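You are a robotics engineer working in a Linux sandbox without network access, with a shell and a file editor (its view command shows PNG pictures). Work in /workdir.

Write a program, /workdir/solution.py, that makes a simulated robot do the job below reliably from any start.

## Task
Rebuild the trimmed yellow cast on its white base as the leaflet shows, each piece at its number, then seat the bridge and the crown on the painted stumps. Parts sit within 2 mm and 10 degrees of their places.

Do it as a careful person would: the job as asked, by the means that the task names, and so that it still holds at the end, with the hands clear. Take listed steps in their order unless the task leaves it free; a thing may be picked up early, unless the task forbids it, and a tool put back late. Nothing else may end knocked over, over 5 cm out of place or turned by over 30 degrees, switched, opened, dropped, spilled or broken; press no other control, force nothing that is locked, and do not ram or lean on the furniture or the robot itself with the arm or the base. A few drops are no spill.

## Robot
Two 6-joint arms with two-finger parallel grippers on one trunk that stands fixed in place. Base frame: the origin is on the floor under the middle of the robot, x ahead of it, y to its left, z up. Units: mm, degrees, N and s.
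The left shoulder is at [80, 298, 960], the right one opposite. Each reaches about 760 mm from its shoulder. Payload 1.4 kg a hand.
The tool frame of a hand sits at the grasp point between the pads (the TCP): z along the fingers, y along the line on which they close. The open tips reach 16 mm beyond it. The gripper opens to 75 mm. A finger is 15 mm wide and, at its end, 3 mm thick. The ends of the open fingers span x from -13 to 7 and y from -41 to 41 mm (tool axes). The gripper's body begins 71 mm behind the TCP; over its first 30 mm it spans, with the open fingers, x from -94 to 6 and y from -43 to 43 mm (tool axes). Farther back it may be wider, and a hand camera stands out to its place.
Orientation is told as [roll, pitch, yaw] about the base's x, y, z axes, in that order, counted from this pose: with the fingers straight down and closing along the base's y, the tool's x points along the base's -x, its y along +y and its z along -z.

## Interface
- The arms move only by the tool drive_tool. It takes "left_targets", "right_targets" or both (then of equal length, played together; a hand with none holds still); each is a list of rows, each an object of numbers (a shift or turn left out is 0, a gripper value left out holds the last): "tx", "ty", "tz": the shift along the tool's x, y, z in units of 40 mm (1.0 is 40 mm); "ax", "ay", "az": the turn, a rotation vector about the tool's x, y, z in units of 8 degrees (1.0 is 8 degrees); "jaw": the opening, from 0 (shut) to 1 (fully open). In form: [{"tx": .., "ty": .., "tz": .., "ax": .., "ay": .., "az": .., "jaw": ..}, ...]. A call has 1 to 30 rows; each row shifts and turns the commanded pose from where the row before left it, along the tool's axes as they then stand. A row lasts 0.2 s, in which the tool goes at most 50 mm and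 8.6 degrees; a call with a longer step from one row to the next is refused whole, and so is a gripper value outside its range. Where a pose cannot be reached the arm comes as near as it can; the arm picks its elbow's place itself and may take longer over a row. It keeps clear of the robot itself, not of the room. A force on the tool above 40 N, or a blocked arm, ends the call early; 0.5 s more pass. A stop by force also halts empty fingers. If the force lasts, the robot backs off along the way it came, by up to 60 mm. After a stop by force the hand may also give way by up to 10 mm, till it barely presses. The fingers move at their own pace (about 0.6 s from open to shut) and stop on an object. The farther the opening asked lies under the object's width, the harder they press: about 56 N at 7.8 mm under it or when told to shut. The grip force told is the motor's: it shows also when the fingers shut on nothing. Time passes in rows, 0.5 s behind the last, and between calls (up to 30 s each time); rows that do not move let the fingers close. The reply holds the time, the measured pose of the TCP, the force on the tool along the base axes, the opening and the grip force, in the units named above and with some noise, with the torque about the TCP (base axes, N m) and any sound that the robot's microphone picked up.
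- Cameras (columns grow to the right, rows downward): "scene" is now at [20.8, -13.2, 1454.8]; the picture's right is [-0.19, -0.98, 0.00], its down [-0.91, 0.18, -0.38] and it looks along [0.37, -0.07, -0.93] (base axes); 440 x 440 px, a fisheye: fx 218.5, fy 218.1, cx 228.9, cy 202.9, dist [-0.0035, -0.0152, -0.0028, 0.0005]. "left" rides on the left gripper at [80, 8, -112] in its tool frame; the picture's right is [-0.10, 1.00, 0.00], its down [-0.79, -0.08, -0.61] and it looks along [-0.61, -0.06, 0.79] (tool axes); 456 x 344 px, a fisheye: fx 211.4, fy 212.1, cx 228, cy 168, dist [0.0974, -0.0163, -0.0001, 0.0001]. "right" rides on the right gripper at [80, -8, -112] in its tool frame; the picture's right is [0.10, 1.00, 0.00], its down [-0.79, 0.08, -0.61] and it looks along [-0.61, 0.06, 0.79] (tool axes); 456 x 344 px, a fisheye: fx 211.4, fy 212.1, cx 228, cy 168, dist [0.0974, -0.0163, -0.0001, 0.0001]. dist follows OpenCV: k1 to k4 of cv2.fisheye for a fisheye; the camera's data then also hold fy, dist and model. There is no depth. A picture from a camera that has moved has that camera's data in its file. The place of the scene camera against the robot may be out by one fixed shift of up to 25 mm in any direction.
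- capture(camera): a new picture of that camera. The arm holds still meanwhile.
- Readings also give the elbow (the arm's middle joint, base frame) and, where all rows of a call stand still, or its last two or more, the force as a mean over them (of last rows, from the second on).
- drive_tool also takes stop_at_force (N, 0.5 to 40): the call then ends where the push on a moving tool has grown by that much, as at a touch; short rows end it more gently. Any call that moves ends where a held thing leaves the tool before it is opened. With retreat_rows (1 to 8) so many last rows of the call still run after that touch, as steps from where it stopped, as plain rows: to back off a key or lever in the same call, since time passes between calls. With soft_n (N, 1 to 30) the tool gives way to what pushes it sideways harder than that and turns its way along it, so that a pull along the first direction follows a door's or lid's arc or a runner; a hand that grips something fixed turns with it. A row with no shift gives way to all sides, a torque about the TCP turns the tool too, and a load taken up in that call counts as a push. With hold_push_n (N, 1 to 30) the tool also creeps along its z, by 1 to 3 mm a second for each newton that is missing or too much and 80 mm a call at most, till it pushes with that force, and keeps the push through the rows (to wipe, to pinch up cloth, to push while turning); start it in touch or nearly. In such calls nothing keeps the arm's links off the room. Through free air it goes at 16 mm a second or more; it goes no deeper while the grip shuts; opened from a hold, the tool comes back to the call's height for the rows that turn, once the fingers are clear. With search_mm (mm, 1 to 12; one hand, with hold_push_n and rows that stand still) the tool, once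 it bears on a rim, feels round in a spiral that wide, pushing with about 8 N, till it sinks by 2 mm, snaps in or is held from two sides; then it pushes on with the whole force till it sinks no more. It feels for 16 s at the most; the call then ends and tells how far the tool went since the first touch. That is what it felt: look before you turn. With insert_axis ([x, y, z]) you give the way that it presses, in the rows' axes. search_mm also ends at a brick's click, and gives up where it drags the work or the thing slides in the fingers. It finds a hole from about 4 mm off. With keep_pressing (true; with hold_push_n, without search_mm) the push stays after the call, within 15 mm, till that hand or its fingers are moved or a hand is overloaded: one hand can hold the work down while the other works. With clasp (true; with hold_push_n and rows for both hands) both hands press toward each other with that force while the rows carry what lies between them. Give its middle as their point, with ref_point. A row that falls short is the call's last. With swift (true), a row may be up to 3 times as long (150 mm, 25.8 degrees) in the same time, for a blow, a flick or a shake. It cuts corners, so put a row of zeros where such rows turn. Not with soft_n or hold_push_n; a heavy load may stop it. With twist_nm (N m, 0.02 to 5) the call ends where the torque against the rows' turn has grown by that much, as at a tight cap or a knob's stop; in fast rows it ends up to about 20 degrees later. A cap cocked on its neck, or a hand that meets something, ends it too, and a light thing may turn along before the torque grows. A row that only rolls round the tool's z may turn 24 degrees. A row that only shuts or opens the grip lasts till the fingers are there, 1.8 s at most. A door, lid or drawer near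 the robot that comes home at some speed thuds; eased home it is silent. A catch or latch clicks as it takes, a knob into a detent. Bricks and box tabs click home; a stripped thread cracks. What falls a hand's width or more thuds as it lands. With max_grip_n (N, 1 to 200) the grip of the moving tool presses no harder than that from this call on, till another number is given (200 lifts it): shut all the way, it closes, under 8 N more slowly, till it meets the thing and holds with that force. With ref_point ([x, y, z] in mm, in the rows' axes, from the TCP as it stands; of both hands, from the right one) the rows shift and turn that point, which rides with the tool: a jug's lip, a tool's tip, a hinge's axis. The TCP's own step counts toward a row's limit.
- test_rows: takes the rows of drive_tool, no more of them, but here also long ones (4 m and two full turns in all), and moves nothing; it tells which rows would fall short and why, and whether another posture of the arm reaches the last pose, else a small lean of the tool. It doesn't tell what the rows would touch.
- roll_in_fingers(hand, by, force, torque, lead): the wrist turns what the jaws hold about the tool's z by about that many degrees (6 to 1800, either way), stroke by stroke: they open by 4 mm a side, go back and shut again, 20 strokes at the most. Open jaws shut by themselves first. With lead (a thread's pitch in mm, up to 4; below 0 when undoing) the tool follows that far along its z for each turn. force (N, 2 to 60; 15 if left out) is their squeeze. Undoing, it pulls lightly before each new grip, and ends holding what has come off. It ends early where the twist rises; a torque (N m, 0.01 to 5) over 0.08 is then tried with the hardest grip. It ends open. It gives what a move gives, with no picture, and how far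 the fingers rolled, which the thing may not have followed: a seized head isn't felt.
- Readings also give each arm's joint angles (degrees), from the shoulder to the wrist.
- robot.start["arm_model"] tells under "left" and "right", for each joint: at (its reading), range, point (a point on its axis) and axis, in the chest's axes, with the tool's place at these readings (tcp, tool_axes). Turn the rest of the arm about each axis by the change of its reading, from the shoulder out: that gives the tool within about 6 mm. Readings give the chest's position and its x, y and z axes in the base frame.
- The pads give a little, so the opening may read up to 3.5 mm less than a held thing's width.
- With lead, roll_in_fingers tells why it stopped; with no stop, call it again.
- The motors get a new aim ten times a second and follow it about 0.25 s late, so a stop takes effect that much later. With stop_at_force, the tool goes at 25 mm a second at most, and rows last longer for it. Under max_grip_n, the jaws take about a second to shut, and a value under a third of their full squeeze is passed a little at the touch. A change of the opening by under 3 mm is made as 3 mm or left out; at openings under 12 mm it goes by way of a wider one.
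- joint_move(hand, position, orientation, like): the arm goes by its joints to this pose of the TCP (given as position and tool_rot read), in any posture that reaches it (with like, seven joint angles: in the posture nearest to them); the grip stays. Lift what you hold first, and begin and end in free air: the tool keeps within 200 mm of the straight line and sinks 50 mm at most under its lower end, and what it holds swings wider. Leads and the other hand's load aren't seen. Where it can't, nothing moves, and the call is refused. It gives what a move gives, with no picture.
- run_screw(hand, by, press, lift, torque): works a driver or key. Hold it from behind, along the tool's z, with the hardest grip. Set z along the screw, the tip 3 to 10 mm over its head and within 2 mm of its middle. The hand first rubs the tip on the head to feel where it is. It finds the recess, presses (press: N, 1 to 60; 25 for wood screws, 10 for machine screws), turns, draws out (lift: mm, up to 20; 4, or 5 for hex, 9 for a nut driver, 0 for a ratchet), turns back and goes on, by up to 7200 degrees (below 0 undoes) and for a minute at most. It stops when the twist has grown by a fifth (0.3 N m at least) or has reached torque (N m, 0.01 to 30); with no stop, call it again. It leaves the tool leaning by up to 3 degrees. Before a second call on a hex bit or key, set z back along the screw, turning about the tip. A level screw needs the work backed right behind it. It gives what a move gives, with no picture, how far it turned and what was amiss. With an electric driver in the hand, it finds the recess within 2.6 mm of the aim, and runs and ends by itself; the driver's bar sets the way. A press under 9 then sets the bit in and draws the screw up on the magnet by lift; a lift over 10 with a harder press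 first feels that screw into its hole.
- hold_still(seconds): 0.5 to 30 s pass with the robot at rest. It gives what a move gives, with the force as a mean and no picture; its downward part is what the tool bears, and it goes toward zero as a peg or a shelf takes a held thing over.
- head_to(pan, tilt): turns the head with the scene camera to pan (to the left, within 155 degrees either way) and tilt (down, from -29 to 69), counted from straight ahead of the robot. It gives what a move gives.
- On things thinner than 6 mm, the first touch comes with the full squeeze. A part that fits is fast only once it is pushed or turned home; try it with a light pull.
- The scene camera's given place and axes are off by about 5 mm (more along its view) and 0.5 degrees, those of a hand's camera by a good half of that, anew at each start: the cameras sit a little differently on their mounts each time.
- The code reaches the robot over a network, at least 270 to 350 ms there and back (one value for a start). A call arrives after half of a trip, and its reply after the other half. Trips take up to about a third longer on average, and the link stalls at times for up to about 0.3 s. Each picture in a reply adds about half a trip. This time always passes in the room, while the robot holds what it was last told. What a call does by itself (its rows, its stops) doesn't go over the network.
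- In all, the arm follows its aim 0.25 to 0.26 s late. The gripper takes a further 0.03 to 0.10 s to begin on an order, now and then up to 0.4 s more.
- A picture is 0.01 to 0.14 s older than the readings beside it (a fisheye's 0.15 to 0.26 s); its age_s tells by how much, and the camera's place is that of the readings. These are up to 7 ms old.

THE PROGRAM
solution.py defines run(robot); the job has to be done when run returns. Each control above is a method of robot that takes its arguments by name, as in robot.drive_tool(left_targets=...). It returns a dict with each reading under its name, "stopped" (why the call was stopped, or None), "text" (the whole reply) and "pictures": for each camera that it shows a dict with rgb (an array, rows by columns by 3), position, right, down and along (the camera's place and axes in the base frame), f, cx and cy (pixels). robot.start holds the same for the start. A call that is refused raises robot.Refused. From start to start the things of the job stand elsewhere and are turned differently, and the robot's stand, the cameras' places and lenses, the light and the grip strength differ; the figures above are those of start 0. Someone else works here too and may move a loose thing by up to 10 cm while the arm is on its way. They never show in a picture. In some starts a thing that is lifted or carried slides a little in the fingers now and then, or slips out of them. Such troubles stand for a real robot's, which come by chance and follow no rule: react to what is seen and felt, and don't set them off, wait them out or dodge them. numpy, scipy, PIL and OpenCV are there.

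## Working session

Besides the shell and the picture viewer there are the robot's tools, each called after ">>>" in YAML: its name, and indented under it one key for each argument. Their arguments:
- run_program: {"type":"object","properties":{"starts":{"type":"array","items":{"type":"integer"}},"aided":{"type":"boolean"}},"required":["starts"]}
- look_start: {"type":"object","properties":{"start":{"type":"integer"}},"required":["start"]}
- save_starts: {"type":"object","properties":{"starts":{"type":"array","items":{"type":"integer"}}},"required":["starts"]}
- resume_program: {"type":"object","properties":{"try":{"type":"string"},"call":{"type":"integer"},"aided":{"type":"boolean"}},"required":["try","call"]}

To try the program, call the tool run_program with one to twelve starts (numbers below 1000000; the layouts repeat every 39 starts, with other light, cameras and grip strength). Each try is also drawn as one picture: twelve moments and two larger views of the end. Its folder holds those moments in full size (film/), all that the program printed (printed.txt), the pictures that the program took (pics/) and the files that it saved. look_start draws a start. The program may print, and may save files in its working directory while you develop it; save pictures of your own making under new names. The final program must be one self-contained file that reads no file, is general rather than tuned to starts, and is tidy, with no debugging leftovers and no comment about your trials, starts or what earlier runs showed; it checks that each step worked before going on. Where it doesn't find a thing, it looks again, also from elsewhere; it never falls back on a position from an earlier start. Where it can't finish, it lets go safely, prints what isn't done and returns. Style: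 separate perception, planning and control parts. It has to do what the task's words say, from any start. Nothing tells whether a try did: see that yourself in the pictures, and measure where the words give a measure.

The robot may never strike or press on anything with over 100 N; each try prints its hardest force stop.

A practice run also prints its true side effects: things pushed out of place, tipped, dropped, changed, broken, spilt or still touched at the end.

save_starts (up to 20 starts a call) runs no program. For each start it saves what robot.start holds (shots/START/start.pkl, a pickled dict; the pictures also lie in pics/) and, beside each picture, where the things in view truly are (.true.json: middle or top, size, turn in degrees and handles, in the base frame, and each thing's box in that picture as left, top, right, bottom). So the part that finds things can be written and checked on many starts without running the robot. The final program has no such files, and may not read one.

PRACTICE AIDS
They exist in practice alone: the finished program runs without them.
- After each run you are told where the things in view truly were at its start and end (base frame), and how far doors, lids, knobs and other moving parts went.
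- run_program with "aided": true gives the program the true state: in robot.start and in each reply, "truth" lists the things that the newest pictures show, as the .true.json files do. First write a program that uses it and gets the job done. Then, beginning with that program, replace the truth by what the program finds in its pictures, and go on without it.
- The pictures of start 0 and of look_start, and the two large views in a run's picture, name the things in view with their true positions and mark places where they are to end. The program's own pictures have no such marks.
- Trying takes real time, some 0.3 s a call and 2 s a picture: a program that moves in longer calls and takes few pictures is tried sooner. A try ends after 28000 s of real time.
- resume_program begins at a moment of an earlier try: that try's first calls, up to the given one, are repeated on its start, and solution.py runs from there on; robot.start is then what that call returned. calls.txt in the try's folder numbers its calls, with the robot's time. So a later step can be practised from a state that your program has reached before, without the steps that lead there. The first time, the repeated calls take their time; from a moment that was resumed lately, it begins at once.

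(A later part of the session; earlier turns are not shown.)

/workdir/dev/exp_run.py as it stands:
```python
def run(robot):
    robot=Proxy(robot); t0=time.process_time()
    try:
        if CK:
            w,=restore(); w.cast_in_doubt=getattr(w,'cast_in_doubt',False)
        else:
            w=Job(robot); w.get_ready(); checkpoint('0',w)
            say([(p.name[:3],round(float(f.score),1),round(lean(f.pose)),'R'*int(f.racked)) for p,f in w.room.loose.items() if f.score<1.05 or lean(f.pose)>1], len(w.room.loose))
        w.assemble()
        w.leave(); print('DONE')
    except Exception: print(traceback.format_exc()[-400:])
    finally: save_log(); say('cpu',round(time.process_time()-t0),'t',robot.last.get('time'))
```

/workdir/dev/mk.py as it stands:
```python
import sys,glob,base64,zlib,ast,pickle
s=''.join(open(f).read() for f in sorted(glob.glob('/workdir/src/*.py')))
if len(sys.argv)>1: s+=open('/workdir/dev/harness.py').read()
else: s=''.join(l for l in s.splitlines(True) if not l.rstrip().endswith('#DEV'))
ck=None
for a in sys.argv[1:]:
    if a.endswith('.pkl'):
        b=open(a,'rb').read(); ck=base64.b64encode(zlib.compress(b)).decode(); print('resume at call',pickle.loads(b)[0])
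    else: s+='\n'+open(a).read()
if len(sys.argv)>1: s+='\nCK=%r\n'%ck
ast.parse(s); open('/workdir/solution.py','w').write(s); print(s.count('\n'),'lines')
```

```bash
cd /workdir && cat src/70_job.py src/60_arm.py
```

```text
# ======================================================================================
# Control: getting to know the bench.
# ======================================================================================

class Workplace:
    """The two arms and what is known of the bench. One arm works while the other is parked."""

    READY = np.array([0.0, -12, 112, 72, 90, 0])
    PARKED = np.array([0.0, -38, 91, 42, 90, 0])

    def __init__(self, robot):
        self.robot = robot
        self.arms = [Arm(robot, hand) for hand in ("left", "right")]
        self.room = Room()
        self.active = None

    def travel(self, arm, goal, load=None):
        if self.active not in (None, arm):
            self.park(self.active)
        self.active = arm
        opening = arm.jaw * FULL_OPENING if load is None else arm.opening
        waypoints = route(arm.calibration, self.room, arm.joints, goal, opening, load)
        if waypoints is None:
            legs = [route(arm.calibration, self.room, *ends, opening, load) for ends in ((arm.joints, self.READY), (self.READY, goal))]
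            note(kind='noway',state=pickle.dumps((arm.calibration,self.room,arm.joints,goal,opening,load))) if len([e for e in LOG if e['kind']=='noway'])<2 else 0; say('via ready') #DEV
            if any(leg is None for leg in legs):
                raise Trouble("no clear way for the %s arm" % arm.hand)
            waypoints = np.vstack(legs)
        arm.glide(waypoints, 42 if load is None else 24, rest=2)

    def park(self, arm):
        self.travel(arm, self.PARKED)
        self.active = None

    def view(self, arm, ignore=None, steadiness=(1e-3, 1e-3)):
        """Takes a picture with a hand's camera; the fingers and the loose parts, but for one, may hide things in it."""
        picture = arm.look()
        parts = [(part.shape, find.pose) for part, find in self.room.loose.items() if part is not ignore]
        return View(picture, picture.camera, [(fingers(arm.opening), arm.tool)] + parts, information(*steadiness))

    def with_cast(self, view):
        """That view, with the base and what sits on it as one more body that hides things."""
        return in_frame(view, np.eye(4), [(cast_shape(tuple(self.room.seated)), self.room.base)])

    def overview(self):
        """Parks the arms, and finds the base and the leaflet roughly with the head's camera."""
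        for arm in self.arms:
            arm.reset_command()
            arm.glide(self.PARKED)
        for pan, tilt in ((0, 58), (20, 50), (-20, 66)):
            self.robot.head_to(pan=pan, tilt=tilt)
            picture = Picture(self.robot.capture(camera="scene")["pictures"]["scene"])
            centre = find_white_disc(picture, (500, 0), (300, 400))
            if centre is not None:
                self.room.base = shift(*centre[:2], BENCH + BASE_HEIGHT)
                self.room.leaflet = find_leaflet([picture], centre, 300, (-90, 90))
            if self.room.leaflet is not None:
                return
        raise Trouble("the base or the leaflet is not to be seen")

    def calibrate(self):
        """Shows each arm the base, and its own fingers, until their places are known."""
        sightings, pictures = [], []
        for arm in self.arms:
            tried, own, gains = [], [], []
            for _ in range(14):
                seen = sum(s.calibration is arm.calibration for s in sightings)
                arm.jaw = 0.0 if seen > 1 and arm.calibration.fingers else 1.0
                tried.append(calibration_posture(arm.calibration, self.room, arm.jaw * FULL_OPENING, tried, seen > 1))
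                self.travel(arm, tried[-1])
                own.append(arm.look())
                if arm.jaw:
                    sight_fingers(arm.calibration, own)
                own[-1].camera = arm.calibration.camera(arm.joints)
                view = View(own[-1], own[-1].camera, [(fingers(arm.opening), arm.tool)])
                fit = find_base(view, self.room.base[:3, 3], 25 if seen else 60)
                if fit is None:
                    continue
                gains.append(white_gains(view.picture, fit.pose))
                sightings.append(Sighting(arm.calibration, view, fit))
                base, misfit = calibrate(sightings)
                self.room.leaflet = shift(*(base - self.room.base)[:3, 3]) @ self.room.leaflet
                self.room.base = base
                if sum(s.calibration is arm.calibration for s, m in zip(sightings, misfit) if m < 9) >= 7:
                    break
            else:
                raise Trouble("the %s camera does not see the base well" % arm.hand)
            arm.calibration.white = np.median(gains, 0)
            pictures += [(arm, picture.balanced(arm.calibration.white)) for picture in own]
            for owner, picture in pictures:
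                picture.camera = owner.calibration.camera(picture.joints)
            leaflet = find_leaflet([p for _, p in pictures], self.room.leaflet[:3, 3], 60, heading(self.room.leaflet) + np.array([-8, 8]))
            if leaflet is not None:
                self.room.leaflet, self.room.leaflet_doubt = leaflet, 8.0 if arm is self.arms[-1] else 15.0
        for _, picture in pictures:
            self.room.survey.add(picture)

    def survey(self, turned=0.0):
        """Looks over the bench in front of the leaflet with both hands' cameras."""
        middle = apply(inverse(self.room.leaflet), self.room.base[:3, 3])[0]
        targets = [apply(self.room.leaflet, (middle + x, y, 0)) for x, y in ((-170, -260), (-170, -90), (0, -90), (0, -270), (190, -260), (190, -90))]
        for arm in sorted(self.arms, key=lambda arm: arm is not self.active):
            arm.jaw = 0.0
            for target in targets:
                outward = unit((target - arm.kinematics.root) * [1, 1, 0])
                side = unit(apply(turn("z", turned), -0.45 * outward) + [0, 0, 1])
                joints, _ = posture_toward(arm.calibration, self.room, target, (200, 240, 290), lambda sides: -sides @ side, 25)
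                if joints is not None:
                    self.travel(arm, joints)
                    self.room.survey.add(arm.look())

    def close_view(self, point, cost):
        """A near view of a point from the side that costs least, or None; cost rates unit vectors toward the camera."""
        options = [(arm, *posture_toward(arm.calibration, self.room, point, (100, 120, 145, 180), cost, 14)) for arm in self.arms]
        arm, joints, _ = min(options, key=lambda option: option[2] + 0.12 * (option[0] is not self.active))
        if joints is None:
            return None
        arm.jaw = 0.0
        self.travel(arm, joints)
        return self.view(arm, None, (2.5, 1.0))

    def recognise(self, parts, views, point):
        """The likely finds at a point, on whatever may bear a part there; parts known elsewhere are less likely."""
        survey, racks = self.room.survey, self.room.survey.racks()
        on_rack, near_rack = racks[cell_of(point)], cv2.dilate(np.uint8(racks), disc(5))[cell_of(point)]
        bearers = [(True, BENCH + RACK_TOP), (False, BENCH), (False, BENCH + RACK_TOP)] if near_rack else [(False, BENCH)]
        if near_rack and not on_rack:
            bearers[:2] = bearers[1::-1]
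        if point[2] > self.room.base[2, 3]:
            bearers = [(False, self.room.base[2, 3])]
        finds = []
        for racked, floor in bearers:
            along = survey.rack_heading(point) if racked else None
            yaws = range(0, 360, 12) if along is None else (along, along + 180)
            finds += [replace(find, score=find.score - 0.1 * (find.part in self.room.loose))
                      for find in identify(parts, views, point, racked, floor, yaws)
                      if find.part is not CROWN or along is None or find.pose[:2, 0] @ turn("z", along)[:2, 0] > 0]
            if max((find.score for find in finds), default=0) > 1.0:
                break
        return sorted(finds, key=lambda find: -find.score)

    def examine(self, parts, point, least=SURE):
        """Looks at a spot from several sides, until it is plain which of the parts lies there and how.

        A view that belies a good find is set aside once, since something may have been in its way.
        """
        views, sides, finds = [], [], []
        while len(sides) < 4:
            face = finds[0].pose[:3, 1] if finds and parts[0].material == "yellow" else None
            if face is not None and max(abs(face @ side) for side in sides) > 0.55:
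                face = None
            view = self.close_view(point, lambda d: np.abs(d[..., 2] - 0.65) + sum(np.maximum(d @ side - 0.4, 0) for side in sides)
                                   + (0 if face is None else 3 * np.maximum(0.7 - np.abs(d @ face), 0)))
            if view is None:
                break
            self.room.survey.add(view.picture)
            sides.append(unit(view.camera[:3, 3] - point))
            newer = self.recognise(parts, views + [self.with_cast(view)], point)
            note(kind='examine',views=[(np.uint8(np.clip(v.picture.rgb,0,255)),v.camera,v.picture.opening,v.others[0][1]) for v in [view]],point=point,racked=bool(newer) and newer[0].racked,finds=[(f.part.name,f.pose,f.score) for f in newer],count=len(views),parts=[p.name for p in parts]) #DEV
            if not newer or newer[0].score < least - (0.15 if views else 0.35):
                if finds and finds[0].score > SURE and len(sides) == len(views) + 1:
                    continue
                return None
            views.append(self.with_cast(view))
            finds, point = newer, newer[0].middle
            rivals = [find.score for find in finds if find.part is not finds[0].part or separation(find.pose, finds[0].pose)[1] > 40]
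            if len(views) > 1 and (parts[0].material != "yellow" or finds[0].score - max(rivals, default=0) > 0.08):
                break
        return replace(finds[0], sure=finds[0].score > SURE) if finds and finds[0].score > least else None

    def survey_around(self, point, radius):
        """Looks at the bench around a point from several sides, in place of what was known of it."""
        pictures = []
        for arm in sorted(self.arms, key=lambda arm: arm is not self.active):
            arm.jaw = 0.0
            for _ in range(3):
                sides = [unit(picture.camera[:3, 3] - point) for picture in pictures]
                joints, _ = posture_toward(arm.calibration, self.room, point, (190, 230, 270), lambda d: (
                    2 * np.abs(d[..., 2] - 0.85) + sum(6 * np.maximum(d @ side - 0.75, 0) for side in sides)), 30)
                if joints is not None and len(pictures) < 5:
                    self.travel(arm, joints)
                    pictures.append(arm.look())
        self.room.survey.forget(point, radius)
        for picture in pictures:
            self.room.survey.add(picture)

    def find_parts(self, middle=np.zeros(3), radius=np.inf, apart=14, least=SURE):
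        """Within a radius: keeps the finds that the survey bears out, and examines the spots apart from them for missing parts."""
        def explains(find, material, spot, margin=14):
            reach = np.linalg.norm(apply(find.pose, find.part.hull)[:, :2] - spot[:2], axis=1).min()
            return reach < (margin if material == find.part.material else 1.4 * margin * (material == "porcelain"))

        def within(point, border):
            return np.linalg.norm((point - middle)[:2]) < radius - border

        room = self.room
        spots = [(material, spot) for material in ("yellow", "porcelain") for spot in room.survey.spots(material)
                 if within(spot, 0) and room.from_rim(spot) > -8 and room.from_leaflet(spot) + room.leaflet_doubt > 8]
        note(kind='spots',spots=list(spots)) #DEV
        for part, find in list(room.loose.items()):
            if within(find.middle, 15) and not any(explains(find, *spot) for spot in spots if spot[0] == part.material):
                room.lose(part, find.middle)
        settled = list(room.seated)
        while spots:
            missing = [part for part in PARTS if part not in room.loose and part not in room.seated]
            spots = [spot for spot in spots if not any(explains(find, *spot, apart) for find in room.loose.values())
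                     and any(part.material == spot[0] for part in missing)]
            room.map_heights([spot for _, spot in spots])
            if spots:
                material, spot = spots.pop(0)
                parts = [part for part in PARTS if part.material == material and part not in settled]
                find = self.examine(parts if least == SURE else [part for part in parts if part in missing], spot, least)
                earlier = find and room.loose.get(find.part)
                if earlier and np.linalg.norm(earlier.middle - find.middle) > 20:
                    settled.append(find.part)
                    spots.append((material, earlier.middle))
                if find and (not earlier or find.part in settled):
                    room.loose[find.part] = find
        room.map_heights()

    def find_cast(self):
        """Finds the base anew, near where it was."""
        room = self.room
        for half, distances in ((40, (150, 190)), (130, (230, 280)), (130, (190, 240))):
            for arm in sorted(self.arms, key=lambda arm: arm is not self.active):
                joints, _ = posture_toward(arm.calibration, room, room.base[:3, 3], distances, lambda sides: -sides[..., 2], 35)
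                if joints is not None:
                    self.travel(arm, joints)
                    view = self.view(arm)
                    fit = track_base(view, room.base, room.seated)
                    fit = fit if fit.support > 0.7 else find_base(view, room.base[:3, 3], half, room.seated)
                    if fit is not None:
                        room.base = shift(*fit.pose[:2, 3], BENCH + BASE_HEIGHT) @ turn("z", heading(fit.pose))
                        return
        raise Trouble("the base is not to be seen")

    def look_around(self, point):
        """Renews what is known of the bench and of the parts around a point."""
        point = np.r_[point[:2], BENCH]
        self.survey_around(point, 135)
        self.find_parts(point, 135)

    def search_base(self, part):
        """Looks for a piece that has come to lie on the base."""
        view = self.close_view(self.room.base[:3, 3], lambda d: -3 * d[..., 2]) if part in PIECES else None
        if view is not None:
            fit = follow_base(view, self.room.base, self.room.seated, 3.5)
            for spot in strays(view, fit.pose if fit.support > 0.3 else self.room.base, self.room.seated):
                find = None if part in self.room.loose else self.examine([part], spot)
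                if find:
                    self.room.loose[part] = find
            self.room.map_heights()

    def survey_anew(self, turns):
        say('survey anew') #DEV
        self.room.survey = Survey()
        self.find_cast()
        for turned in turns:
            self.survey(turned)
        self.find_parts()

    def seek(self, part):
        """Looks for a part near where it last was, close by the others, and all over the bench from other sides."""
        last = self.room.last_seen.pop(part, None)
        steps = [] if last is None else [lambda: self.look_around(last)]
        steps.insert(0 if last is not None and self.room.from_rim(last) < 0 else 1, lambda: self.search_base(part))
        steps.append(lambda: self.find_parts(apart=6))
        for turns in ((40, -40), (0, 80, -80)):
            steps += [functools.partial(self.survey_anew, turns), lambda: self.find_parts(apart=4, least=0.68)]
        for step in steps:
            step()
            if part in self.room.loose:
                return self.room.loose[part]
        raise Hopeless("the %s is not to be found" % part.name)


# ======================================================================================
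# Control: one arm.
# ======================================================================================

class Arm:
    """Moves an arm along paths of joints, making up for their softness, friction and play."""

    STIFFNESS = np.array([80, 80, 80, 10, 10, 10.0])
    LAG = np.array([0.30, 0.72, 0.62, 0.55, 0.42, 0.40])
    SAG = np.array([0.0, 0.12, 0.08, -0.03, 0.0, 0.0])
    PLAY = np.array([0.24, 0.0, 0.0, 0.0, 0.05, 0.04])
    LEAST_STEP = np.array([0.18, 0.35, 0.40, 0.40, 0.32, 0.22])
    SCATTER = np.array([0.16, 0.17, 0.22, 0.17, 0.14, 0.12])

    def __init__(self, robot, hand):
        self.robot, self.hand = robot, hand
        self.calibration = Calibration(hand)
        self.kinematics = self.calibration.kinematics
        self.jaw = 1.0
        self.joints = None
        self.discords = []
        self._read(robot.start)
        self.command = self.kinematics.forward(self.motors)

    def _read(self, reply, passed=()):
        """Takes the motors' angles; the joints trail them through their play."""
        axes = Rotation.from_euler("xyz", reply[self.hand + "_tool_rot"], degrees=True).as_matrix()
        self.motors = self.kinematics.solve(make_pose(axes @ FINGERS_DOWN[:3, :3], reply[self.hand + "_position"]))
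        joints = self.motors if self.joints is None else self.joints
        for command in passed:
            joints = np.clip(joints, command - self.LAG - self.PLAY, command + self.LAG + self.PLAY)
        self.joints = np.clip(joints, self.motors - self.PLAY, self.motors + self.PLAY)
        self.opening = reply[self.hand + "_width"]
        self.reply = reply

    @property
    def tool(self):
        return self.calibration.tool(self.joints)

    @property
    def relaxed(self):
        """The command under which no joint is pulled from where it is."""
        return self.motors - self.SAG

    def reset_command(self):
        """Makes the commanded pose known again, by commanding the pose that is read."""
        command = self.kinematics.forward(self.relaxed)
        angles = Rotation.from_matrix(command[:3, :3] @ FINGERS_DOWN[:3, :3]).as_euler("xyz", degrees=True)
        try:
            self._read(self.robot.joint_move(hand=self.hand, position=command[:3, 3].tolist(), orientation=angles.tolist()))
        except self.robot.Refused:
            say('REFUSED', self.motors.round()) #DEV
            if np.abs(self.kinematics.solve(self.command) - self.motors).max() < 2:
                return
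        self.command = command

    def look(self):
        """Takes a picture. Its camera's place, less its steady offset from the readings, tells where the arm has settled."""
        picture = Picture(self.robot.capture(camera=self.hand)["pictures"][self.hand], self.calibration.white)
        tool = picture.camera @ inverse(self.calibration.nominal_mount)
        self.discords.append((self.kinematics.forward(self.motors) - tool)[:3, 3])
        motors = self.kinematics.solve(shift(*np.median(self.discords[-15:], 0)) @ tool)
        self.motors, self.joints = motors, np.clip(self.joints, motors - self.PLAY, motors + self.PLAY)
        picture.joints, picture.opening = self.joints, self.opening
        picture.camera = self.calibration.camera(self.joints)
        return picture

    def send(self, commands, **options):
        """Plays commanded joints, a row each, or more where the step is too long."""
        poses = [self.command]
        for pose in self.kinematics.forward(self.kinematics.limited(np.asarray(commands), 3)):
            count = int(np.max(np.divide(separation(poses[-1], pose), (48, 8.2)))) + 1
            poses += [between(poses[-1], pose, (k + 1) / count) for k in range(count)]
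        for first in range(0, len(poses) - 1, 30):
            batch, rows = poses[first:first + 31], []
            for last, pose in zip(batch, batch[1:]):
                twist = to_twist(inverse(last) @ pose)
                steps = np.r_[twist[:3] / 40, np.degrees(twist[3:]) / 8].tolist()
                rows.append(dict(zip(("tx", "ty", "tz", "ax", "ay", "az"), steps), jaw=self.jaw))
            was = self.motors #DEV
            reply = self.robot.drive_tool(**{self.hand + "_targets": rows}, **options)
            self._read(reply, () if reply["stopped"] else self.kinematics.solve(np.array(batch)))
            self.command = batch[-1]
            note(kind='send', hand=self.hand, by=sys._getframe(1).f_code.co_name, was=was, now=self.motors, commands=self.kinematics.solve(np.array(batch))) #DEV
            if 'short' in reply['text']: say('SHORT', reply['text'][reply['text'].index('short')-60:][:160]) #DEV
            if reply["stopped"]:
                self.reset_command()
                raise Trouble("the %s arm was stopped: %s" % (self.hand, reply["stopped"]))

    def led(self, path):
        """The commands that draw the joints along a path, and the one that lets them rest at its end."""
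        steps = np.diff(np.vstack([self.joints, path]), axis=0)
        share = np.abs(steps).max(1, keepdims=True) / (np.abs(steps).max(1).sum() + 1e-9)
        ways = np.tanh((steps / (share + 1e-9) / 0.2) ** 3)
        ends = path[-1] + self.PLAY * ways[-1] + (self.motors - self.joints) * (1 - np.abs(ways[-1]))
        return list(path + (self.LAG + self.PLAY) * ways + (self.motors - self.joints) * (1 - np.abs(ways)) - self.SAG), ends - self.SAG

    def paced(self, waypoints, speed):
        """Rows along straight stretches of joints, starting and ending gently; speed is in mm a row."""
        corners = np.vstack([self.joints, waypoints])
        fine = np.vstack([np.linspace(a, b, 12, endpoint=False) for a, b in zip(corners, corners[1:])] + [corners[-1:]])
        poses = self.kinematics.forward(fine)
        moves = np.linalg.norm(np.diff(poses[:, :3, 3], axis=0), axis=1)
        turns = Rotation.from_matrix(poses[1:, :3, :3] @ poses[:-1, :3, :3].transpose(0, 2, 1)).magnitude()
        way = np.r_[0, np.cumsum(np.maximum(moves / speed, np.degrees(turns) / min(7.0, speed / 3)) + 1e-9)]
        count = int(np.ceil(way[-1])) + 2
        pace = np.minimum(1, np.minimum(np.arange(1, count + 1), np.arange(count, 0, -1)) / 3)
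        marks = np.cumsum(pace) / pace.sum() * way[-1]
        return np.array([np.interp(marks, way, column) for column in fine.T]).T

    def glide(self, waypoints, speed=38, rest=1):
        if np.abs(self.kinematics.solve(self.command) - self.motors).max() > 7:
            self.reset_command()
        commands, end = self.led(self.paced(np.atleast_2d(waypoints), speed))
        self.send(commands + commands[-1:] + [end] * rest)

    def line_to(self, pose):
        return self.calibration.joints_for(np.array([between(self.tool, pose, f) for f in np.linspace(0, 1, 7)[1:]]))

    def slide(self, pose, speed=8):
        """Moves the tool straight to a pose, as far as the joints allow."""
        self.glide(self.kinematics.limited(self.line_to(pose)), speed)

    def rise(self, height, speed=7):
        self.slide(shift(0, 0, height) @ self.tool, speed)

    def relax(self):
        self.send([self.relaxed])

    def lower(self, pose):
        """Lowers the tool gently to about a pose, until it bears on something. Returns whether it does."""
        self.slide(shift(0, 0, -2) @ pose, 4)
        while self.tool[2, 3] > pose[2, 3] - 12:
            height = self.tool[2, 3]
            self.slide(make_pose(pose[:3, :3], (*pose[:2, 3], height - 5)), 4)
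            note(kind='lower',z=height-pose[2,3],moved=height-self.tool[2,3]) #DEV
            if height - self.tool[2, 3] < 1.8:
                return True
        return False

    def set_fingers(self, opening, rows=3, **options):
        self.jaw = float(np.clip(opening / FULL_OPENING, 0, 1))
        self.send([self.kinematics.solve(self.command)] * rows, **options)

    def jacobian(self, point):
        return self.kinematics.jacobian(self.joints + self.calibration.offsets(self.joints), point)

    def load(self, force, point):
        """What to add to a command so that a point of the tool pushes down with a force (N)."""
        return np.degrees(np.degrees(self.jacobian(point)[2]) / 1000 * -force / self.STIFFNESS)

    def miss(self, pose, point):
        """The shift (mm) and the turn (degrees) that a point of the tool lacks to be at a pose."""
        change = change_between(self.tool @ shift(*point), pose @ shift(*point))
        return np.r_[change[:3], np.degrees(change[3:])]

    def small_step(self, change, point, weights, moving=(0, 0, 0, 0, 0, 0)):
        """The joints' step that best gives a point of the tool a small shift (mm) and turn (degrees).

        A joint either sticks or slips by some tenths of a degree, so only those move that help,
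        besides those that are moving anyway. The first joint has too much play to be of use.
        """
        jacobian, wanted = np.asarray(weights)[:, None] * self.jacobian(point), np.asarray(weights) * change
        best = (np.inf, np.zeros(6))
        for chosen in itertools.product((False,), *[(False, True)] * 5):
            chosen = np.logical_or(chosen, moving)
            columns, step = jacobian[:, chosen], np.zeros(6)
            step[chosen] = np.linalg.solve(columns.T @ columns + 0.05 * np.eye(chosen.sum()), columns.T @ wanted)
            doubt = np.hypot(0.7 * self.SCATTER, np.maximum(self.LEAST_STEP - np.abs(step), 0)) * (chosen & ~np.array(moving, bool))
            spread = jacobian * doubt * np.array([1, 1, 0 if any(moving) else 1, 1, 1, 1])[:, None]
            cost = ((wanted - jacobian @ step) ** 2).sum() + (spread ** 2).sum()
            if cost < best[0]:
                best = (cost, step)
        return best[1]

    def stepped(self, step):
        """The commands that draw the joints by a small step, and that let them rest there."""
        way = np.sign(step)
        rest = np.where(way == 0, self.motors, self.joints + step + self.PLAY * way) - self.SAG
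        return rest + self.LAG * way, rest

    def nudge(self, change, point, weights):
        """One small step toward a shift and a turn of a point of the tool."""
        drawn, rest = self.stepped(self.small_step(change, point, weights))
        self.send([(self.relaxed + drawn) / 2] + [drawn] * 3 + [rest])

    def peck(self, change, point, bearing):
        """Moves a point of the tool over a surface and sets it down with a light push; the shoulder does the lifting."""
        shoulder = np.eye(6)[1]
        step = self.small_step(change, point, (1, 1, 3, 0.25, 0.25, 0.25), shoulder)
        up = shoulder / self.jacobian(point)[2, 1]
        lead = np.sign(up) * self.LAG
        drawn, rest = self.stepped(step * (1 - shoulder))
        landing = rest + step * shoulder - lead
        rows = [self.relaxed + 2 * up + lead] * 2 if bearing else []
        high = step * shoulder + 2 * up + lead if bearing else 0
        self.send(rows + [drawn + high] * 2 + [rest + high] + [landing - 1.5 * up] * 2
                  + [landing + self.load(force, point) for force in (1.5, 3, 3, 3)])

    def press(self, force, point, shake=1.0):
        """Pushes down at a point of the tool, and shakes the wrist a little so that nothing jams."""
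        pushing = self.relaxed + self.load(force, point)
        sways = [(0, 0, 0, *shake * size * np.array([np.cos(a), np.sin(a), np.cos(2 * a)]))
                 for a, size in zip(np.arange(8) * np.pi / 2, (1, 1, 1, 1, 0.7, 0.7, 0.4, 0.4))]
        self.send([(self.relaxed + pushing) / 2, pushing] + [pushing + sway for sway in sways] + [pushing])
```

```bash
cd /workdir && python dev/mk.py dev/exp_run.py
```

```text
2979 lines
```

>>> run_program:
  starts: [1,3,9,11,12,14,16,13,15,19]
  aided: true

```text
start 1: the program ran to its end; ended at 2264 s after 961 calls; force stops 1, the hardest at 40 N; side effects: none; picture: runs/041_start1/film.png
truly, at the start (base frame, mm): white cast base middle [496.0, -71.0, 767.0], turned 134.0 degrees; red die middle [491.0, 61.0, 754.0], turned -30.0 degrees; blue die middle [387.0, -99.0, 754.0], turned 139.0 degrees; short front piece middle [403.0, -18.0, 760.0], turned -44.0 degrees; long front piece middle [446.0, -159.0, 755.0], turned 2.0 degrees; molar piece middle [498.0, -192.0, 745.0], turned -9.0 degrees; porcelain bridge middle [455.0, 37.0, 766.0], turned -44.0 degrees; wooden die rack middle [402.0, -19.0, 753.0], turned -44.0 degrees; cast leaflet middle [711.0, 30.0, 873.0], turned -48.0 degrees
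truly, at the end (base frame, mm): white cast base middle [496.0, -71.0, 767.0], turned 134.0 degrees; red die middle [505.0, -99.0, 798.0], turned 52.0 degrees; gap piece middle [511.0, -90.0, 795.0], turned 57.0 degrees; blue die middle [515.0, -82.0, 798.0], turned 67.0 degrees; short front piece middle [517.0, -66.0, 799.0], turned 99.0 degrees; long front piece middle [499.0, -50.0, 799.0], turned 179.0 degrees; green die middle [478.0, -55.0, 798.0], turned -150.0 degrees; molar piece middle [469.0, -61.0, 799.0], turned -141.0 degrees; porcelain bridge middle [509.0, -91.0, 812.0], turned 58.0 degrees; porcelain crown middle [478.0, -55.0, 812.0], turned -150.0 degrees
Trouble: the right arm was stopped: stopped in row 4 (right hand): the held thing left the tool; the commanded pose is now the measured one
Trouble: the gap piece is not where it was
Trouble: the molar piece is not where it was
Trouble: the right arm was stopped: stopped in row 7 (right hand): the held thing left the tool; the commanded pose is now the measured one
Trouble: the right arm was stopped: stopped in row 4 (right hand): the force on the tool passed its limit at 40 N (the readings are from after the stop); the commanded pose is now the measured one
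DONE

start 3: the program ran to its end; ended at 1386 s after 608 calls; force stops 0; side effects: none; picture: runs/041_start3/film.png
truly, at the start (base frame, mm): white cast base middle [523.0, -7.0, 767.0], turned -33.0 degrees; red die middle [434.0, -69.0, 754.0], turned 40.0 degrees; gap piece middle [437.0, 139.0, 751.0], turned 88.0 degrees; blue die middle [561.0, 119.0, 754.0], turned 128.0 degrees; short front piece middle [389.0, 17.0, 760.0], turned -48.0 degrees; long front piece middle [544.0, -248.0, 755.0], turned 126.0 degrees; green die middle [501.0, -160.0, 754.0], turned 145.0 degrees; porcelain bridge middle [444.0, 69.0, 766.0], turned -48.0 degrees; wooden die rack middle [388.0, 17.0, 753.0], turned -48.0 degrees; wooden die rack middle [600.0, -82.0, 753.0], turned -42.0 degrees; cast leaflet middle [726.0, 145.0, 873.0], turned -44.0 degrees
truly, at the end (base frame, mm): white cast base middle [523.0, -7.0, 767.0], turned -33.0 degrees; red die middle [508.0, 18.0, 798.0], turned -117.0 degrees; gap piece middle [505.0, 8.0, 795.0], turned -109.0 degrees; blue die middle [502.0, 0.0, 798.0], turned -98.0 degrees; short front piece middle [504.0, -16.0, 799.0], turned -68.0 degrees; long front piece middle [525.0, -27.0, 799.0], turned 9.0 degrees; green die middle [545.0, -18.0, 798.0], turned 43.0 degrees; molar piece middle [552.0, -10.0, 799.0], turned 51.0 degrees; porcelain bridge middle [505.0, 10.0, 812.0], turned -109.0 degrees
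DONE

start 9: the program ran to its end; ended at 2200 s after 975 calls; force stops 0; side effects: none; picture: runs/041_start9/film.png
truly, at the start (base frame, mm): white cast base middle [469.0, -43.0, 767.0], turned 85.0 degrees; red die middle [284.0, -134.0, 754.0], turned 28.0 degrees; gap piece middle [412.0, 65.0, 751.0], turned -38.0 degrees; blue die middle [384.0, -96.0, 754.0], turned 97.0 degrees; short front piece middle [291.0, -51.0, 760.0], turned -42.0 degrees; long front piece middle [478.0, -345.0, 755.0], turned -57.0 degrees; green die middle [338.0, -162.0, 754.0], turned -30.0 degrees; molar piece middle [370.0, -195.0, 745.0], turned -31.0 degrees; porcelain bridge middle [341.0, 7.0, 766.0], turned -42.0 degrees; wooden die rack middle [491.0, -202.0, 753.0], turned -45.0 degrees; wooden die rack middle [291.0, -51.0, 753.0], turned -42.0 degrees; bur stand middle [568.0, -306.0, 751.0], turned -45.0 degrees; black sanding drum middle [634.0, -202.0, 767.0], turned -45.0 degrees; white felt wheel middle [672.0, -241.0, 763.0], turned -45.0 degrees; blue drying rack middle [653.0, -221.0, 749.0], turned -45.0 degrees; cast leaflet middle [645.0, 44.0, 873.0], turned -44.0 degrees
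truly, at the end (base frame, mm): white cast base middle [469.0, -43.0, 767.0], turned 85.0 degrees; red die middle [454.0, -68.0, 798.0], turned 0.0 degrees; gap piece middle [464.0, -67.0, 795.0], turned 8.0 degrees; blue die middle [473.0, -65.0, 798.0], turned 18.0 degrees; short front piece middle [486.0, -56.0, 799.0], turned 50.0 degrees; long front piece middle [485.0, -32.0, 799.0], turned 135.0 degrees; green die middle [468.0, -19.0, 798.0], turned 160.0 degrees; molar piece middle [458.0, -17.0, 799.0], turned 170.0 degrees; porcelain bridge middle [463.0, -67.0, 812.0], turned 9.0 degrees; porcelain crown middle [373.0, -59.0, 745.0], turned 177.0 degrees; wooden die rack middle [291.0, -51.0, 753.0], turned -42.0 degrees; wooden die rack middle [490.0, -203.0, 753.0], turned -45.0 degrees; cast leaflet middle [645.0, 44.0, 873.0], turned -44.0 degrees; bur stand middle [568.0, -306.0, 751.0], turned -45.0 degrees; blue drying rack middle [653.0, -221.0, 749.0], turned -45.0 degrees
Trouble: the crown does not go in
Trouble: the crown is not where it was
Trouble: the crown is not where it was
Trouble: the crown is not where it was
Trouble: the crown is not where it was
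Trouble: the crown is not where it was
Trouble: the crown does not go in
Trouble: the crown is not where it was
Trouble: the crown is not where it was
^
  File "solution.py", line 2809, in persist
    self.recover(trouble)
    ~~~~~~~~~~~~^^^^^^^^^
  File "solution.py", line 2784, in recover
    say(); budget() #DEV
           ~~~~~~^^
  File "solution.py", line 2963, in budget
    if len(TROUBLES)>=LIMIT: raise RuntimeError('too many troubles')
                             ^^^^^^^^^^^^^^^^^^^^^^^^^^^^^^^^^^^^^^^
RuntimeError: too many troubles

start 11: the program ran to its end; ended at 1923 s after 845 calls; force stops 0; side effects: none; picture: runs/041_start11/film.png
truly, at the start (base frame, mm): white cast base middle [562.0, 95.0, 767.0], turned -69.0 degrees; red die middle [478.0, 19.0, 754.0], turned -5.0 degrees; gap piece middle [503.0, 175.0, 751.0], turned -87.0 degrees; blue die middle [382.0, 17.0, 754.0], turned -109.0 degrees; short front piece middle [385.0, 135.0, 760.0], turned -47.0 degrees; long front piece middle [591.0, -34.0, 760.0], turned -44.0 degrees; green die middle [478.0, 210.0, 754.0], turned 166.0 degrees; molar piece middle [486.0, -47.0, 745.0], turned 97.0 degrees; porcelain bridge middle [439.0, 188.0, 766.0], turned -47.0 degrees; wooden die rack middle [384.0, 135.0, 753.0], turned -47.0 degrees
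truly, at the end (base frame, mm): white cast base middle [577.0, 90.0, 767.0], turned -82.0 degrees; short front piece middle [557.0, 98.0, 799.0], turned -117.0 degrees; long front piece middle [563.0, 74.0, 799.0], turned -37.0 degrees; green die middle [583.0, 66.0, 798.0], turned -5.0 degrees; molar piece middle [594.0, 66.0, 799.0], turned -1.0 degrees; porcelain crown middle [695.0, -11.0, 744.0], turned 142.0 degrees; blue polishing lens middle [721.0, -6.0, 764.0], turned -45.0 degrees; wooden die rack middle [627.0, -10.0, 753.0], turned -44.0 degrees; black sanding drum middle [740.0, -25.0, 767.0], turned -45.0 degrees; green polishing cone middle [759.0, -44.0, 770.0], turned -45.0 degrees; blue drying rack middle [759.0, -45.0, 749.0], turned -45.0 degrees; white felt wheel middle [778.0, -64.0, 763.0], turned -45.0 degrees; bur stand middle [674.0, -130.0, 751.0], turned -45.0 degrees; pink grinding stone middle [797.0, -83.0, 766.0], turned -45.0 degrees; cast leaflet middle [766.0, 187.0, 873.0], turned -45.0 degrees; wooden die rack middle [382.0, 133.0, 753.0], turned -54.0 degrees
Trouble: the base is not where it was
Trouble: the bridge is not where it was
Trouble: the crown is not where it was
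Trouble: the crown is not where it was
Trouble: the crown is not where it was
Trouble: the left arm was stopped: stopped in row 7 (left hand): the held thing left the tool; the commanded pose is now the measured one
Trouble: the crown is not where it was
Trouble: no grip takes the crown to its seat
Trouble: no grip takes the crown to its seat
^
  File "solution.py", line 2809, in persist
    self.recover(trouble)
    ~~~~~~~~~~~~^^^^^^^^^
  File "solution.py", line 2784, in recover
    say(); budget() #DEV
           ~~~~~~^^
  File "solution.py", line 2963, in budget
    if len(TROUBLES)>=LIMIT: raise RuntimeError('too many troubles')
                             ^^^^^^^^^^^^^^^^^^^^^^^^^^^^^^^^^^^^^^^
RuntimeError: too many troubles

start 12: the program ran to its end; ended at 2071 s after 938 calls; force stops 0; side effects: none; picture: runs/041_start12/film.png
truly, at the start (base frame, mm): white cast base middle [498.0, -54.0, 767.0], turned -44.0 degrees; red die middle [429.0, -92.0, 754.0], turned 80.0 degrees; gap piece middle [461.0, 85.0, 751.0], turned 51.0 degrees; blue die middle [396.0, -75.0, 754.0], turned -105.0 degrees; short front piece middle [346.0, -6.0, 760.0], turned -46.0 degrees; long front piece middle [514.0, -184.0, 760.0], turned -42.0 degrees; green die middle [381.0, -122.0, 754.0], turned 5.0 degrees; molar piece middle [609.0, -187.0, 745.0], turned -175.0 degrees; porcelain bridge middle [399.0, 48.0, 766.0], turned -46.0 degrees; wooden die rack middle [345.0, -6.0, 753.0], turned -46.0 degrees; cast leaflet middle [664.0, 73.0, 873.0], turned -50.0 degrees
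truly, at the end (base frame, mm): white cast base middle [498.0, -54.0, 767.0], turned -44.0 degrees; gap piece middle [482.0, -35.0, 795.0], turned -120.0 degrees; blue die middle [479.0, -44.0, 798.0], turned -110.0 degrees; short front piece middle [477.0, -60.0, 799.0], turned -79.0 degrees; long front piece middle [496.0, -74.0, 799.0], turned 3.0 degrees; molar piece middle [526.0, -62.0, 799.0], turned 43.0 degrees
Trouble: the molar piece is not where it was
Trouble: the molar piece has been moved
Trouble: the fingers do not get down beside the molar piece
Trouble: the molar piece is not where it was
Trouble: the crown does not go in
DONE

start 14: the program ran to its end; ended at 1461 s after 600 calls; force stops 0; side effects: none; picture: runs/041_start14/film.png
truly, at the start (base frame, mm): white cast base middle [505.0, -21.0, 767.0], turned 39.0 degrees; red die middle [464.0, -143.0, 754.0], turned -32.0 degrees; gap piece middle [421.0, 109.0, 751.0], turned -48.0 degrees; blue die middle [440.0, -165.0, 754.0], turned 134.0 degrees; short front piece middle [355.0, -109.0, 755.0], turned -54.0 degrees; long front piece middle [525.0, -315.0, 755.0], turned -158.0 degrees; green die middle [377.0, -202.0, 754.0], turned 46.0 degrees; molar piece middle [395.0, -140.0, 745.0], turned 167.0 degrees; porcelain bridge middle [410.0, 59.0, 766.0], turned -45.0 degrees; wooden die rack middle [357.0, 3.0, 753.0], turned -45.0 degrees; wooden die rack middle [527.0, -166.0, 753.0], turned -45.0 degrees; bur stand middle [603.0, -271.0, 751.0], turned -45.0 degrees; black sanding drum middle [669.0, -167.0, 767.0], turned -45.0 degrees; cast leaflet middle [693.0, 61.0, 873.0], turned -51.0 degrees; blue drying rack middle [688.0, -186.0, 749.0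], turned -45.0 degrees
truly, at the end (base frame, mm): white cast base middle [505.0, -21.0, 767.0], turned 39.0 degrees; red die middle [476.0, -28.0, 798.0], turned -46.0 degrees; gap piece middle [484.0, -34.0, 795.0], turned -37.0 degrees; blue die middle [492.0, -39.0, 798.0], turned -27.0 degrees; short front piece middle [508.0, -42.0, 799.0], turned 6.0 degrees; long front piece middle [453.0, 90.0, 750.0], turned -120.0 degrees; molar piece middle [395.0, -140.0, 745.0], turned 167.0 degrees; porcelain bridge middle [410.0, 59.0, 766.0], turned -45.0 degrees; porcelain crown middle [554.0, -139.0, 766.0], turned -45.0 degrees; wooden die rack middle [357.0, 3.0, 753.0], turned -45.0 degrees; cast leaflet middle [693.0, 61.0, 873.0], turned -51.0 degrees; wooden die rack middle [527.0, -166.0, 753.0], turned -45.0 degrees; blue polishing lens middle [650.0, -147.0, 764.0], turned -45.0 degrees; black sanding drum middle [669.0, -167.0, 767.0], turned -45.0 degrees; blue drying rack middle [688.0, -186.0, 749.0], turned -45.0 degrees; bur stand middle [603.0, -271.0, 751.0], turned -45.0 degrees
Trouble: the fingers do not hold the long front piece as meant
Trouble: the fingers do not hold the long front piece as meant
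Trouble: the right arm was stopped: stopped in row 4 (right hand): the held thing left the tool; the commanded pose is now the measured one
Trouble: the long front piece is not where it was
Trouble: the right arm was stopped: stopped in row 1 (right hand): the held thing left the tool; the commanded pose is now the measured one
Trouble: the long front piece is not where it was
Trouble: the fingers do not hold the long front piece as meant
Trouble: the left arm was stopped: stopped in row 4 (left hand): the held thing left the tool; the commanded pose is now the measured one
Trouble: the long front piece is not where it was
^
  File "solution.py", line 2809, in persist
    self.recover(trouble)
    ~~~~~~~~~~~~^^^^^^^^^
  File "solution.py", line 2784, in recover
    say(); budget() #DEV
           ~~~~~~^^
  File "solution.py", line 2963, in budget
    if len(TROUBLES)>=LIMIT: raise RuntimeError('too many troubles')
                             ^^^^^^^^^^^^^^^^^^^^^^^^^^^^^^^^^^^^^^^
RuntimeError: too many troubles

start 16: the program ran to its end; ended at 1259 s after 398 calls; force stops 0; side effects: none; picture: runs/041_start16/film.png
truly, at the start (base frame, mm): white cast base middle [460.0, -68.0, 767.0], turned 150.0 degrees; gap piece middle [343.0, -40.0, 756.0], turned 131.0 degrees; blue die middle [440.0, -267.0, 754.0], turned -160.0 degrees; short front piece middle [343.0, -103.0, 755.0], turned -23.0 degrees; long front piece middle [508.0, -289.0, 755.0], turned 127.0 degrees; green die middle [406.0, -136.0, 754.0], turned -125.0 degrees; molar piece middle [421.0, -164.0, 745.0], turned -55.0 degrees; porcelain bridge middle [382.0, 44.0, 766.0], turned -42.0 degrees; wooden die rack middle [332.0, -13.0, 753.0], turned -42.0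 degrees; wooden die rack middle [554.0, -135.0, 753.0], turned -41.0 degrees; bur stand middle [603.0, -271.0, 751.0], turned -45.0 degrees
truly, at the end (base frame, mm): white cast base middle [460.0, -68.0, 767.0], turned 150.0 degrees; red die middle [515.0, -90.0, 745.0], turned -60.0 degrees; blue die middle [440.0, -267.0, 754.0], turned -160.0 degrees; short front piece middle [343.0, -103.0, 755.0], turned -23.0 degrees; long front piece middle [508.0, -289.0, 755.0], turned 127.0 degrees; green die middle [406.0, -136.0, 754.0], turned -125.0 degrees; molar piece middle [473.0, -243.0, 745.0], turned -10.0 degrees; porcelain bridge middle [382.0, 44.0, 766.0], turned -42.0 degrees; porcelain crown middle [579.0, -107.0, 766.0], turned -41.0 degrees; wooden die rack middle [554.0, -135.0, 753.0], turned -41.0 degrees; blue polishing lens middle [650.0, -147.0, 764.0], turned -45.0 degrees; black sanding drum middle [669.0, -167.0, 767.0], turned -45.0 degrees; green polishing cone middle [688.0, -185.0, 770.0], turned -45.0 degrees; wooden die rack middle [332.0, -13.0, 753.0], turned -42.0 degrees; bur stand middle [603.0, -271.0, 751.0], turned -45.0 degrees; blue drying rack middle [688.0, -186.0, 749.0], turned -45.0 degrees
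Trouble: the right arm was stopped: stopped in row 6 (right hand): the held thing left the tool; the commanded pose is now the measured one
Trouble: the right arm was stopped: stopped in row 9 (right hand): the held thing left the tool; the commanded pose is now the measured one
Trouble: the red die is not where it was
Trouble: the red die is not where it was
Trouble: the red die is not where it was
Trouble: the red die is not where it was
Trouble: the fingers do not hold the red die as meant
Trouble: the red die is not where it was
Trouble: the red die is not where it was
^
  File "solution.py", line 2809, in persist
    self.recover(trouble)
    ~~~~~~~~~~~~^^^^^^^^^
  File "solution.py", line 2784, in recover
    say(); budget() #DEV
           ~~~~~~^^
  File "solution.py", line 2963, in budget
    if len(TROUBLES)>=LIMIT: raise RuntimeError('too many troubles')
                             ^^^^^^^^^^^^^^^^^^^^^^^^^^^^^^^^^^^^^^^
RuntimeError: too many troubles

start 13: the program ran to its end; ended at 1431 s after 621 calls; force stops 0; side effects: none; picture: runs/041_start13/film.png
truly, at the start (base frame, mm): white cast base middle [471.0, 55.0, 767.0], turned -47.0 degrees; red die middle [340.0, 10.0, 754.0], turned 26.0 degrees; gap piece middle [457.0, 157.0, 751.0], turned -105.0 degrees; blue die middle [396.0, -28.0, 754.0], turned 83.0 degrees; short front piece middle [315.0, 129.0, 760.0], turned -49.0 degrees; long front piece middle [492.0, -212.0, 755.0], turned -9.0 degrees; green die middle [358.0, -44.0, 754.0], turned -132.0 degrees; molar piece middle [451.0, -167.0, 745.0], turned 137.0 degrees; porcelain bridge middle [371.0, 180.0, 766.0], turned -49.0 degrees; wooden die rack middle [314.0, 129.0, 753.0], turned -49.0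 degrees; bur stand middle [568.0, -165.0, 751.0], turned -45.0 degrees; wooden die rack middle [491.0, -60.0, 753.0], turned -45.0 degrees
truly, at the end (base frame, mm): white cast base middle [470.0, 56.0, 767.0], turned -47.0 degrees; red die middle [462.0, 83.0, 798.0], turned -132.0 degrees; gap piece middle [456.0, 75.0, 795.0], turned -124.0 degrees; blue die middle [451.0, 67.0, 798.0], turned -114.0 degrees; short front piece middle [449.0, 51.0, 799.0], turned -82.0 degrees; long front piece middle [467.0, 35.0, 799.0], turned -1.0 degrees; green die middle [489.0, 40.0, 798.0], turned 30.0 degrees; molar piece middle [498.0, 46.0, 799.0], turned 37.0 degrees; porcelain bridge middle [457.0, 76.0, 812.0], turned -124.0 degrees; porcelain crown middle [488.0, 40.0, 812.0], turned 31.0 degrees
Trouble: the molar piece is not where it was
Trouble: the molar piece is not where it was
DONE

start 15: the program ran to its end; ended at 2299 s after 1066 calls; force stops 0; side effects: none; picture: runs/041_start15/film.png
truly, at the start (base frame, mm): white cast base middle [431.0, -61.0, 767.0], turned -139.0 degrees; red die middle [573.0, -24.0, 754.0], turned 59.0 degrees; blue die middle [304.0, 36.0, 754.0], turned 137.0 degrees; short front piece middle [381.0, 45.0, 760.0], turned -48.0 degrees; long front piece middle [556.0, -134.0, 760.0], turned -46.0 degrees; green die middle [386.0, -140.0, 754.0], turned 7.0 degrees; molar piece middle [500.0, 21.0, 745.0], turned -119.0 degrees; porcelain bridge middle [437.0, 97.0, 766.0], turned -48.0 degrees; wooden die rack middle [381.0, 45.0, 753.0], turned -48.0 degrees; wooden die rack middle [583.0, -109.0, 753.0], turned -46.0 degrees; cast leaflet middle [719.0, 140.0, 873.0], turned -43.0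 degrees; bur stand middle [638.0, -236.0, 751.0], turned -45.0 degrees
truly, at the end (base frame, mm): white cast base middle [431.0, -61.0, 767.0], turned -139.0 degrees; red die middle [458.0, -54.0, 798.0], turned 137.0 degrees; gap piece middle [451.0, -47.0, 795.0], turned 145.0 degrees; blue die middle [443.0, -43.0, 798.0], turned 155.0 degrees; short front piece middle [427.0, -40.0, 799.0], turned -174.0 degrees; long front piece middle [411.0, -58.0, 799.0], turned -94.0 degrees; green die middle [414.0, -79.0, 798.0], turned -63.0 degrees; molar piece middle [420.0, -88.0, 799.0], turned -54.0 degrees; porcelain bridge middle [451.0, -49.0, 812.0], turned 145.0 degrees; porcelain crown middle [415.0, -79.0, 812.0], turned -60.0 degrees
Trouble: the gap piece is not where it was
Trouble: the gap piece is not where it was
Trouble: the right arm was stopped: stopped in row 8 (right hand): the held thing left the tool; the commanded pose is now the measured one
Trouble: the fingers do not get to the crown
DONE

start 19: the program ran to its end; ended at 1485 s after 635 calls; force stops 0; side effects: none; picture: runs/041_start19/film.png
truly, at the start (base frame, mm): white cast base middle [458.0, -67.0, 767.0], turned -149.0 degrees; red die middle [490.0, -285.0, 754.0], turned -44.0 degrees; gap piece middle [511.0, 27.0, 751.0], turned -27.0 degrees; blue die middle [353.0, -110.0, 754.0], turned 7.0 degrees; short front piece middle [345.0, -3.0, 760.0], turned -45.0 degrees; long front piece middle [500.0, -192.0, 760.0], turned -45.0 degrees; green die middle [424.0, -176.0, 754.0], turned 112.0 degrees; molar piece middle [531.0, -266.0, 745.0], turned 6.0 degrees; porcelain bridge middle [398.0, 52.0, 766.0], turned -45.0 degrees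; wooden die rack middle [345.0, -3.0, 753.0], turned -45.0 degrees; wooden die rack middle [527.0, -166.0, 753.0], turned -45.0 degrees; cast leaflet middle [710.0, 53.0, 873.0], turned -37.0 degrees
truly, at the end (base frame, mm): white cast base middle [458.0, -67.0, 767.0], turned -149.0 degrees; red die middle [487.0, -64.0, 798.0], turned 127.0 degrees; gap piece middle [480.0, -56.0, 795.0], turned 138.0 degrees; blue die middle [473.0, -51.0, 798.0], turned 145.0 degrees; short front piece middle [458.0, -45.0, 799.0], turned 174.0 degrees; long front piece middle [439.0, -60.0, 799.0], turned -106.0 degrees; green die middle [439.0, -81.0, 798.0], turned -71.0 degrees; molar piece middle [443.0, -91.0, 799.0], turned -63.0 degrees; porcelain bridge middle [481.0, -58.0, 812.0], turned 137.0 degrees; porcelain crown middle [439.0, -81.0, 812.0], turned -71.0 degrees
Trouble: the bridge is not where it was
DONE
```

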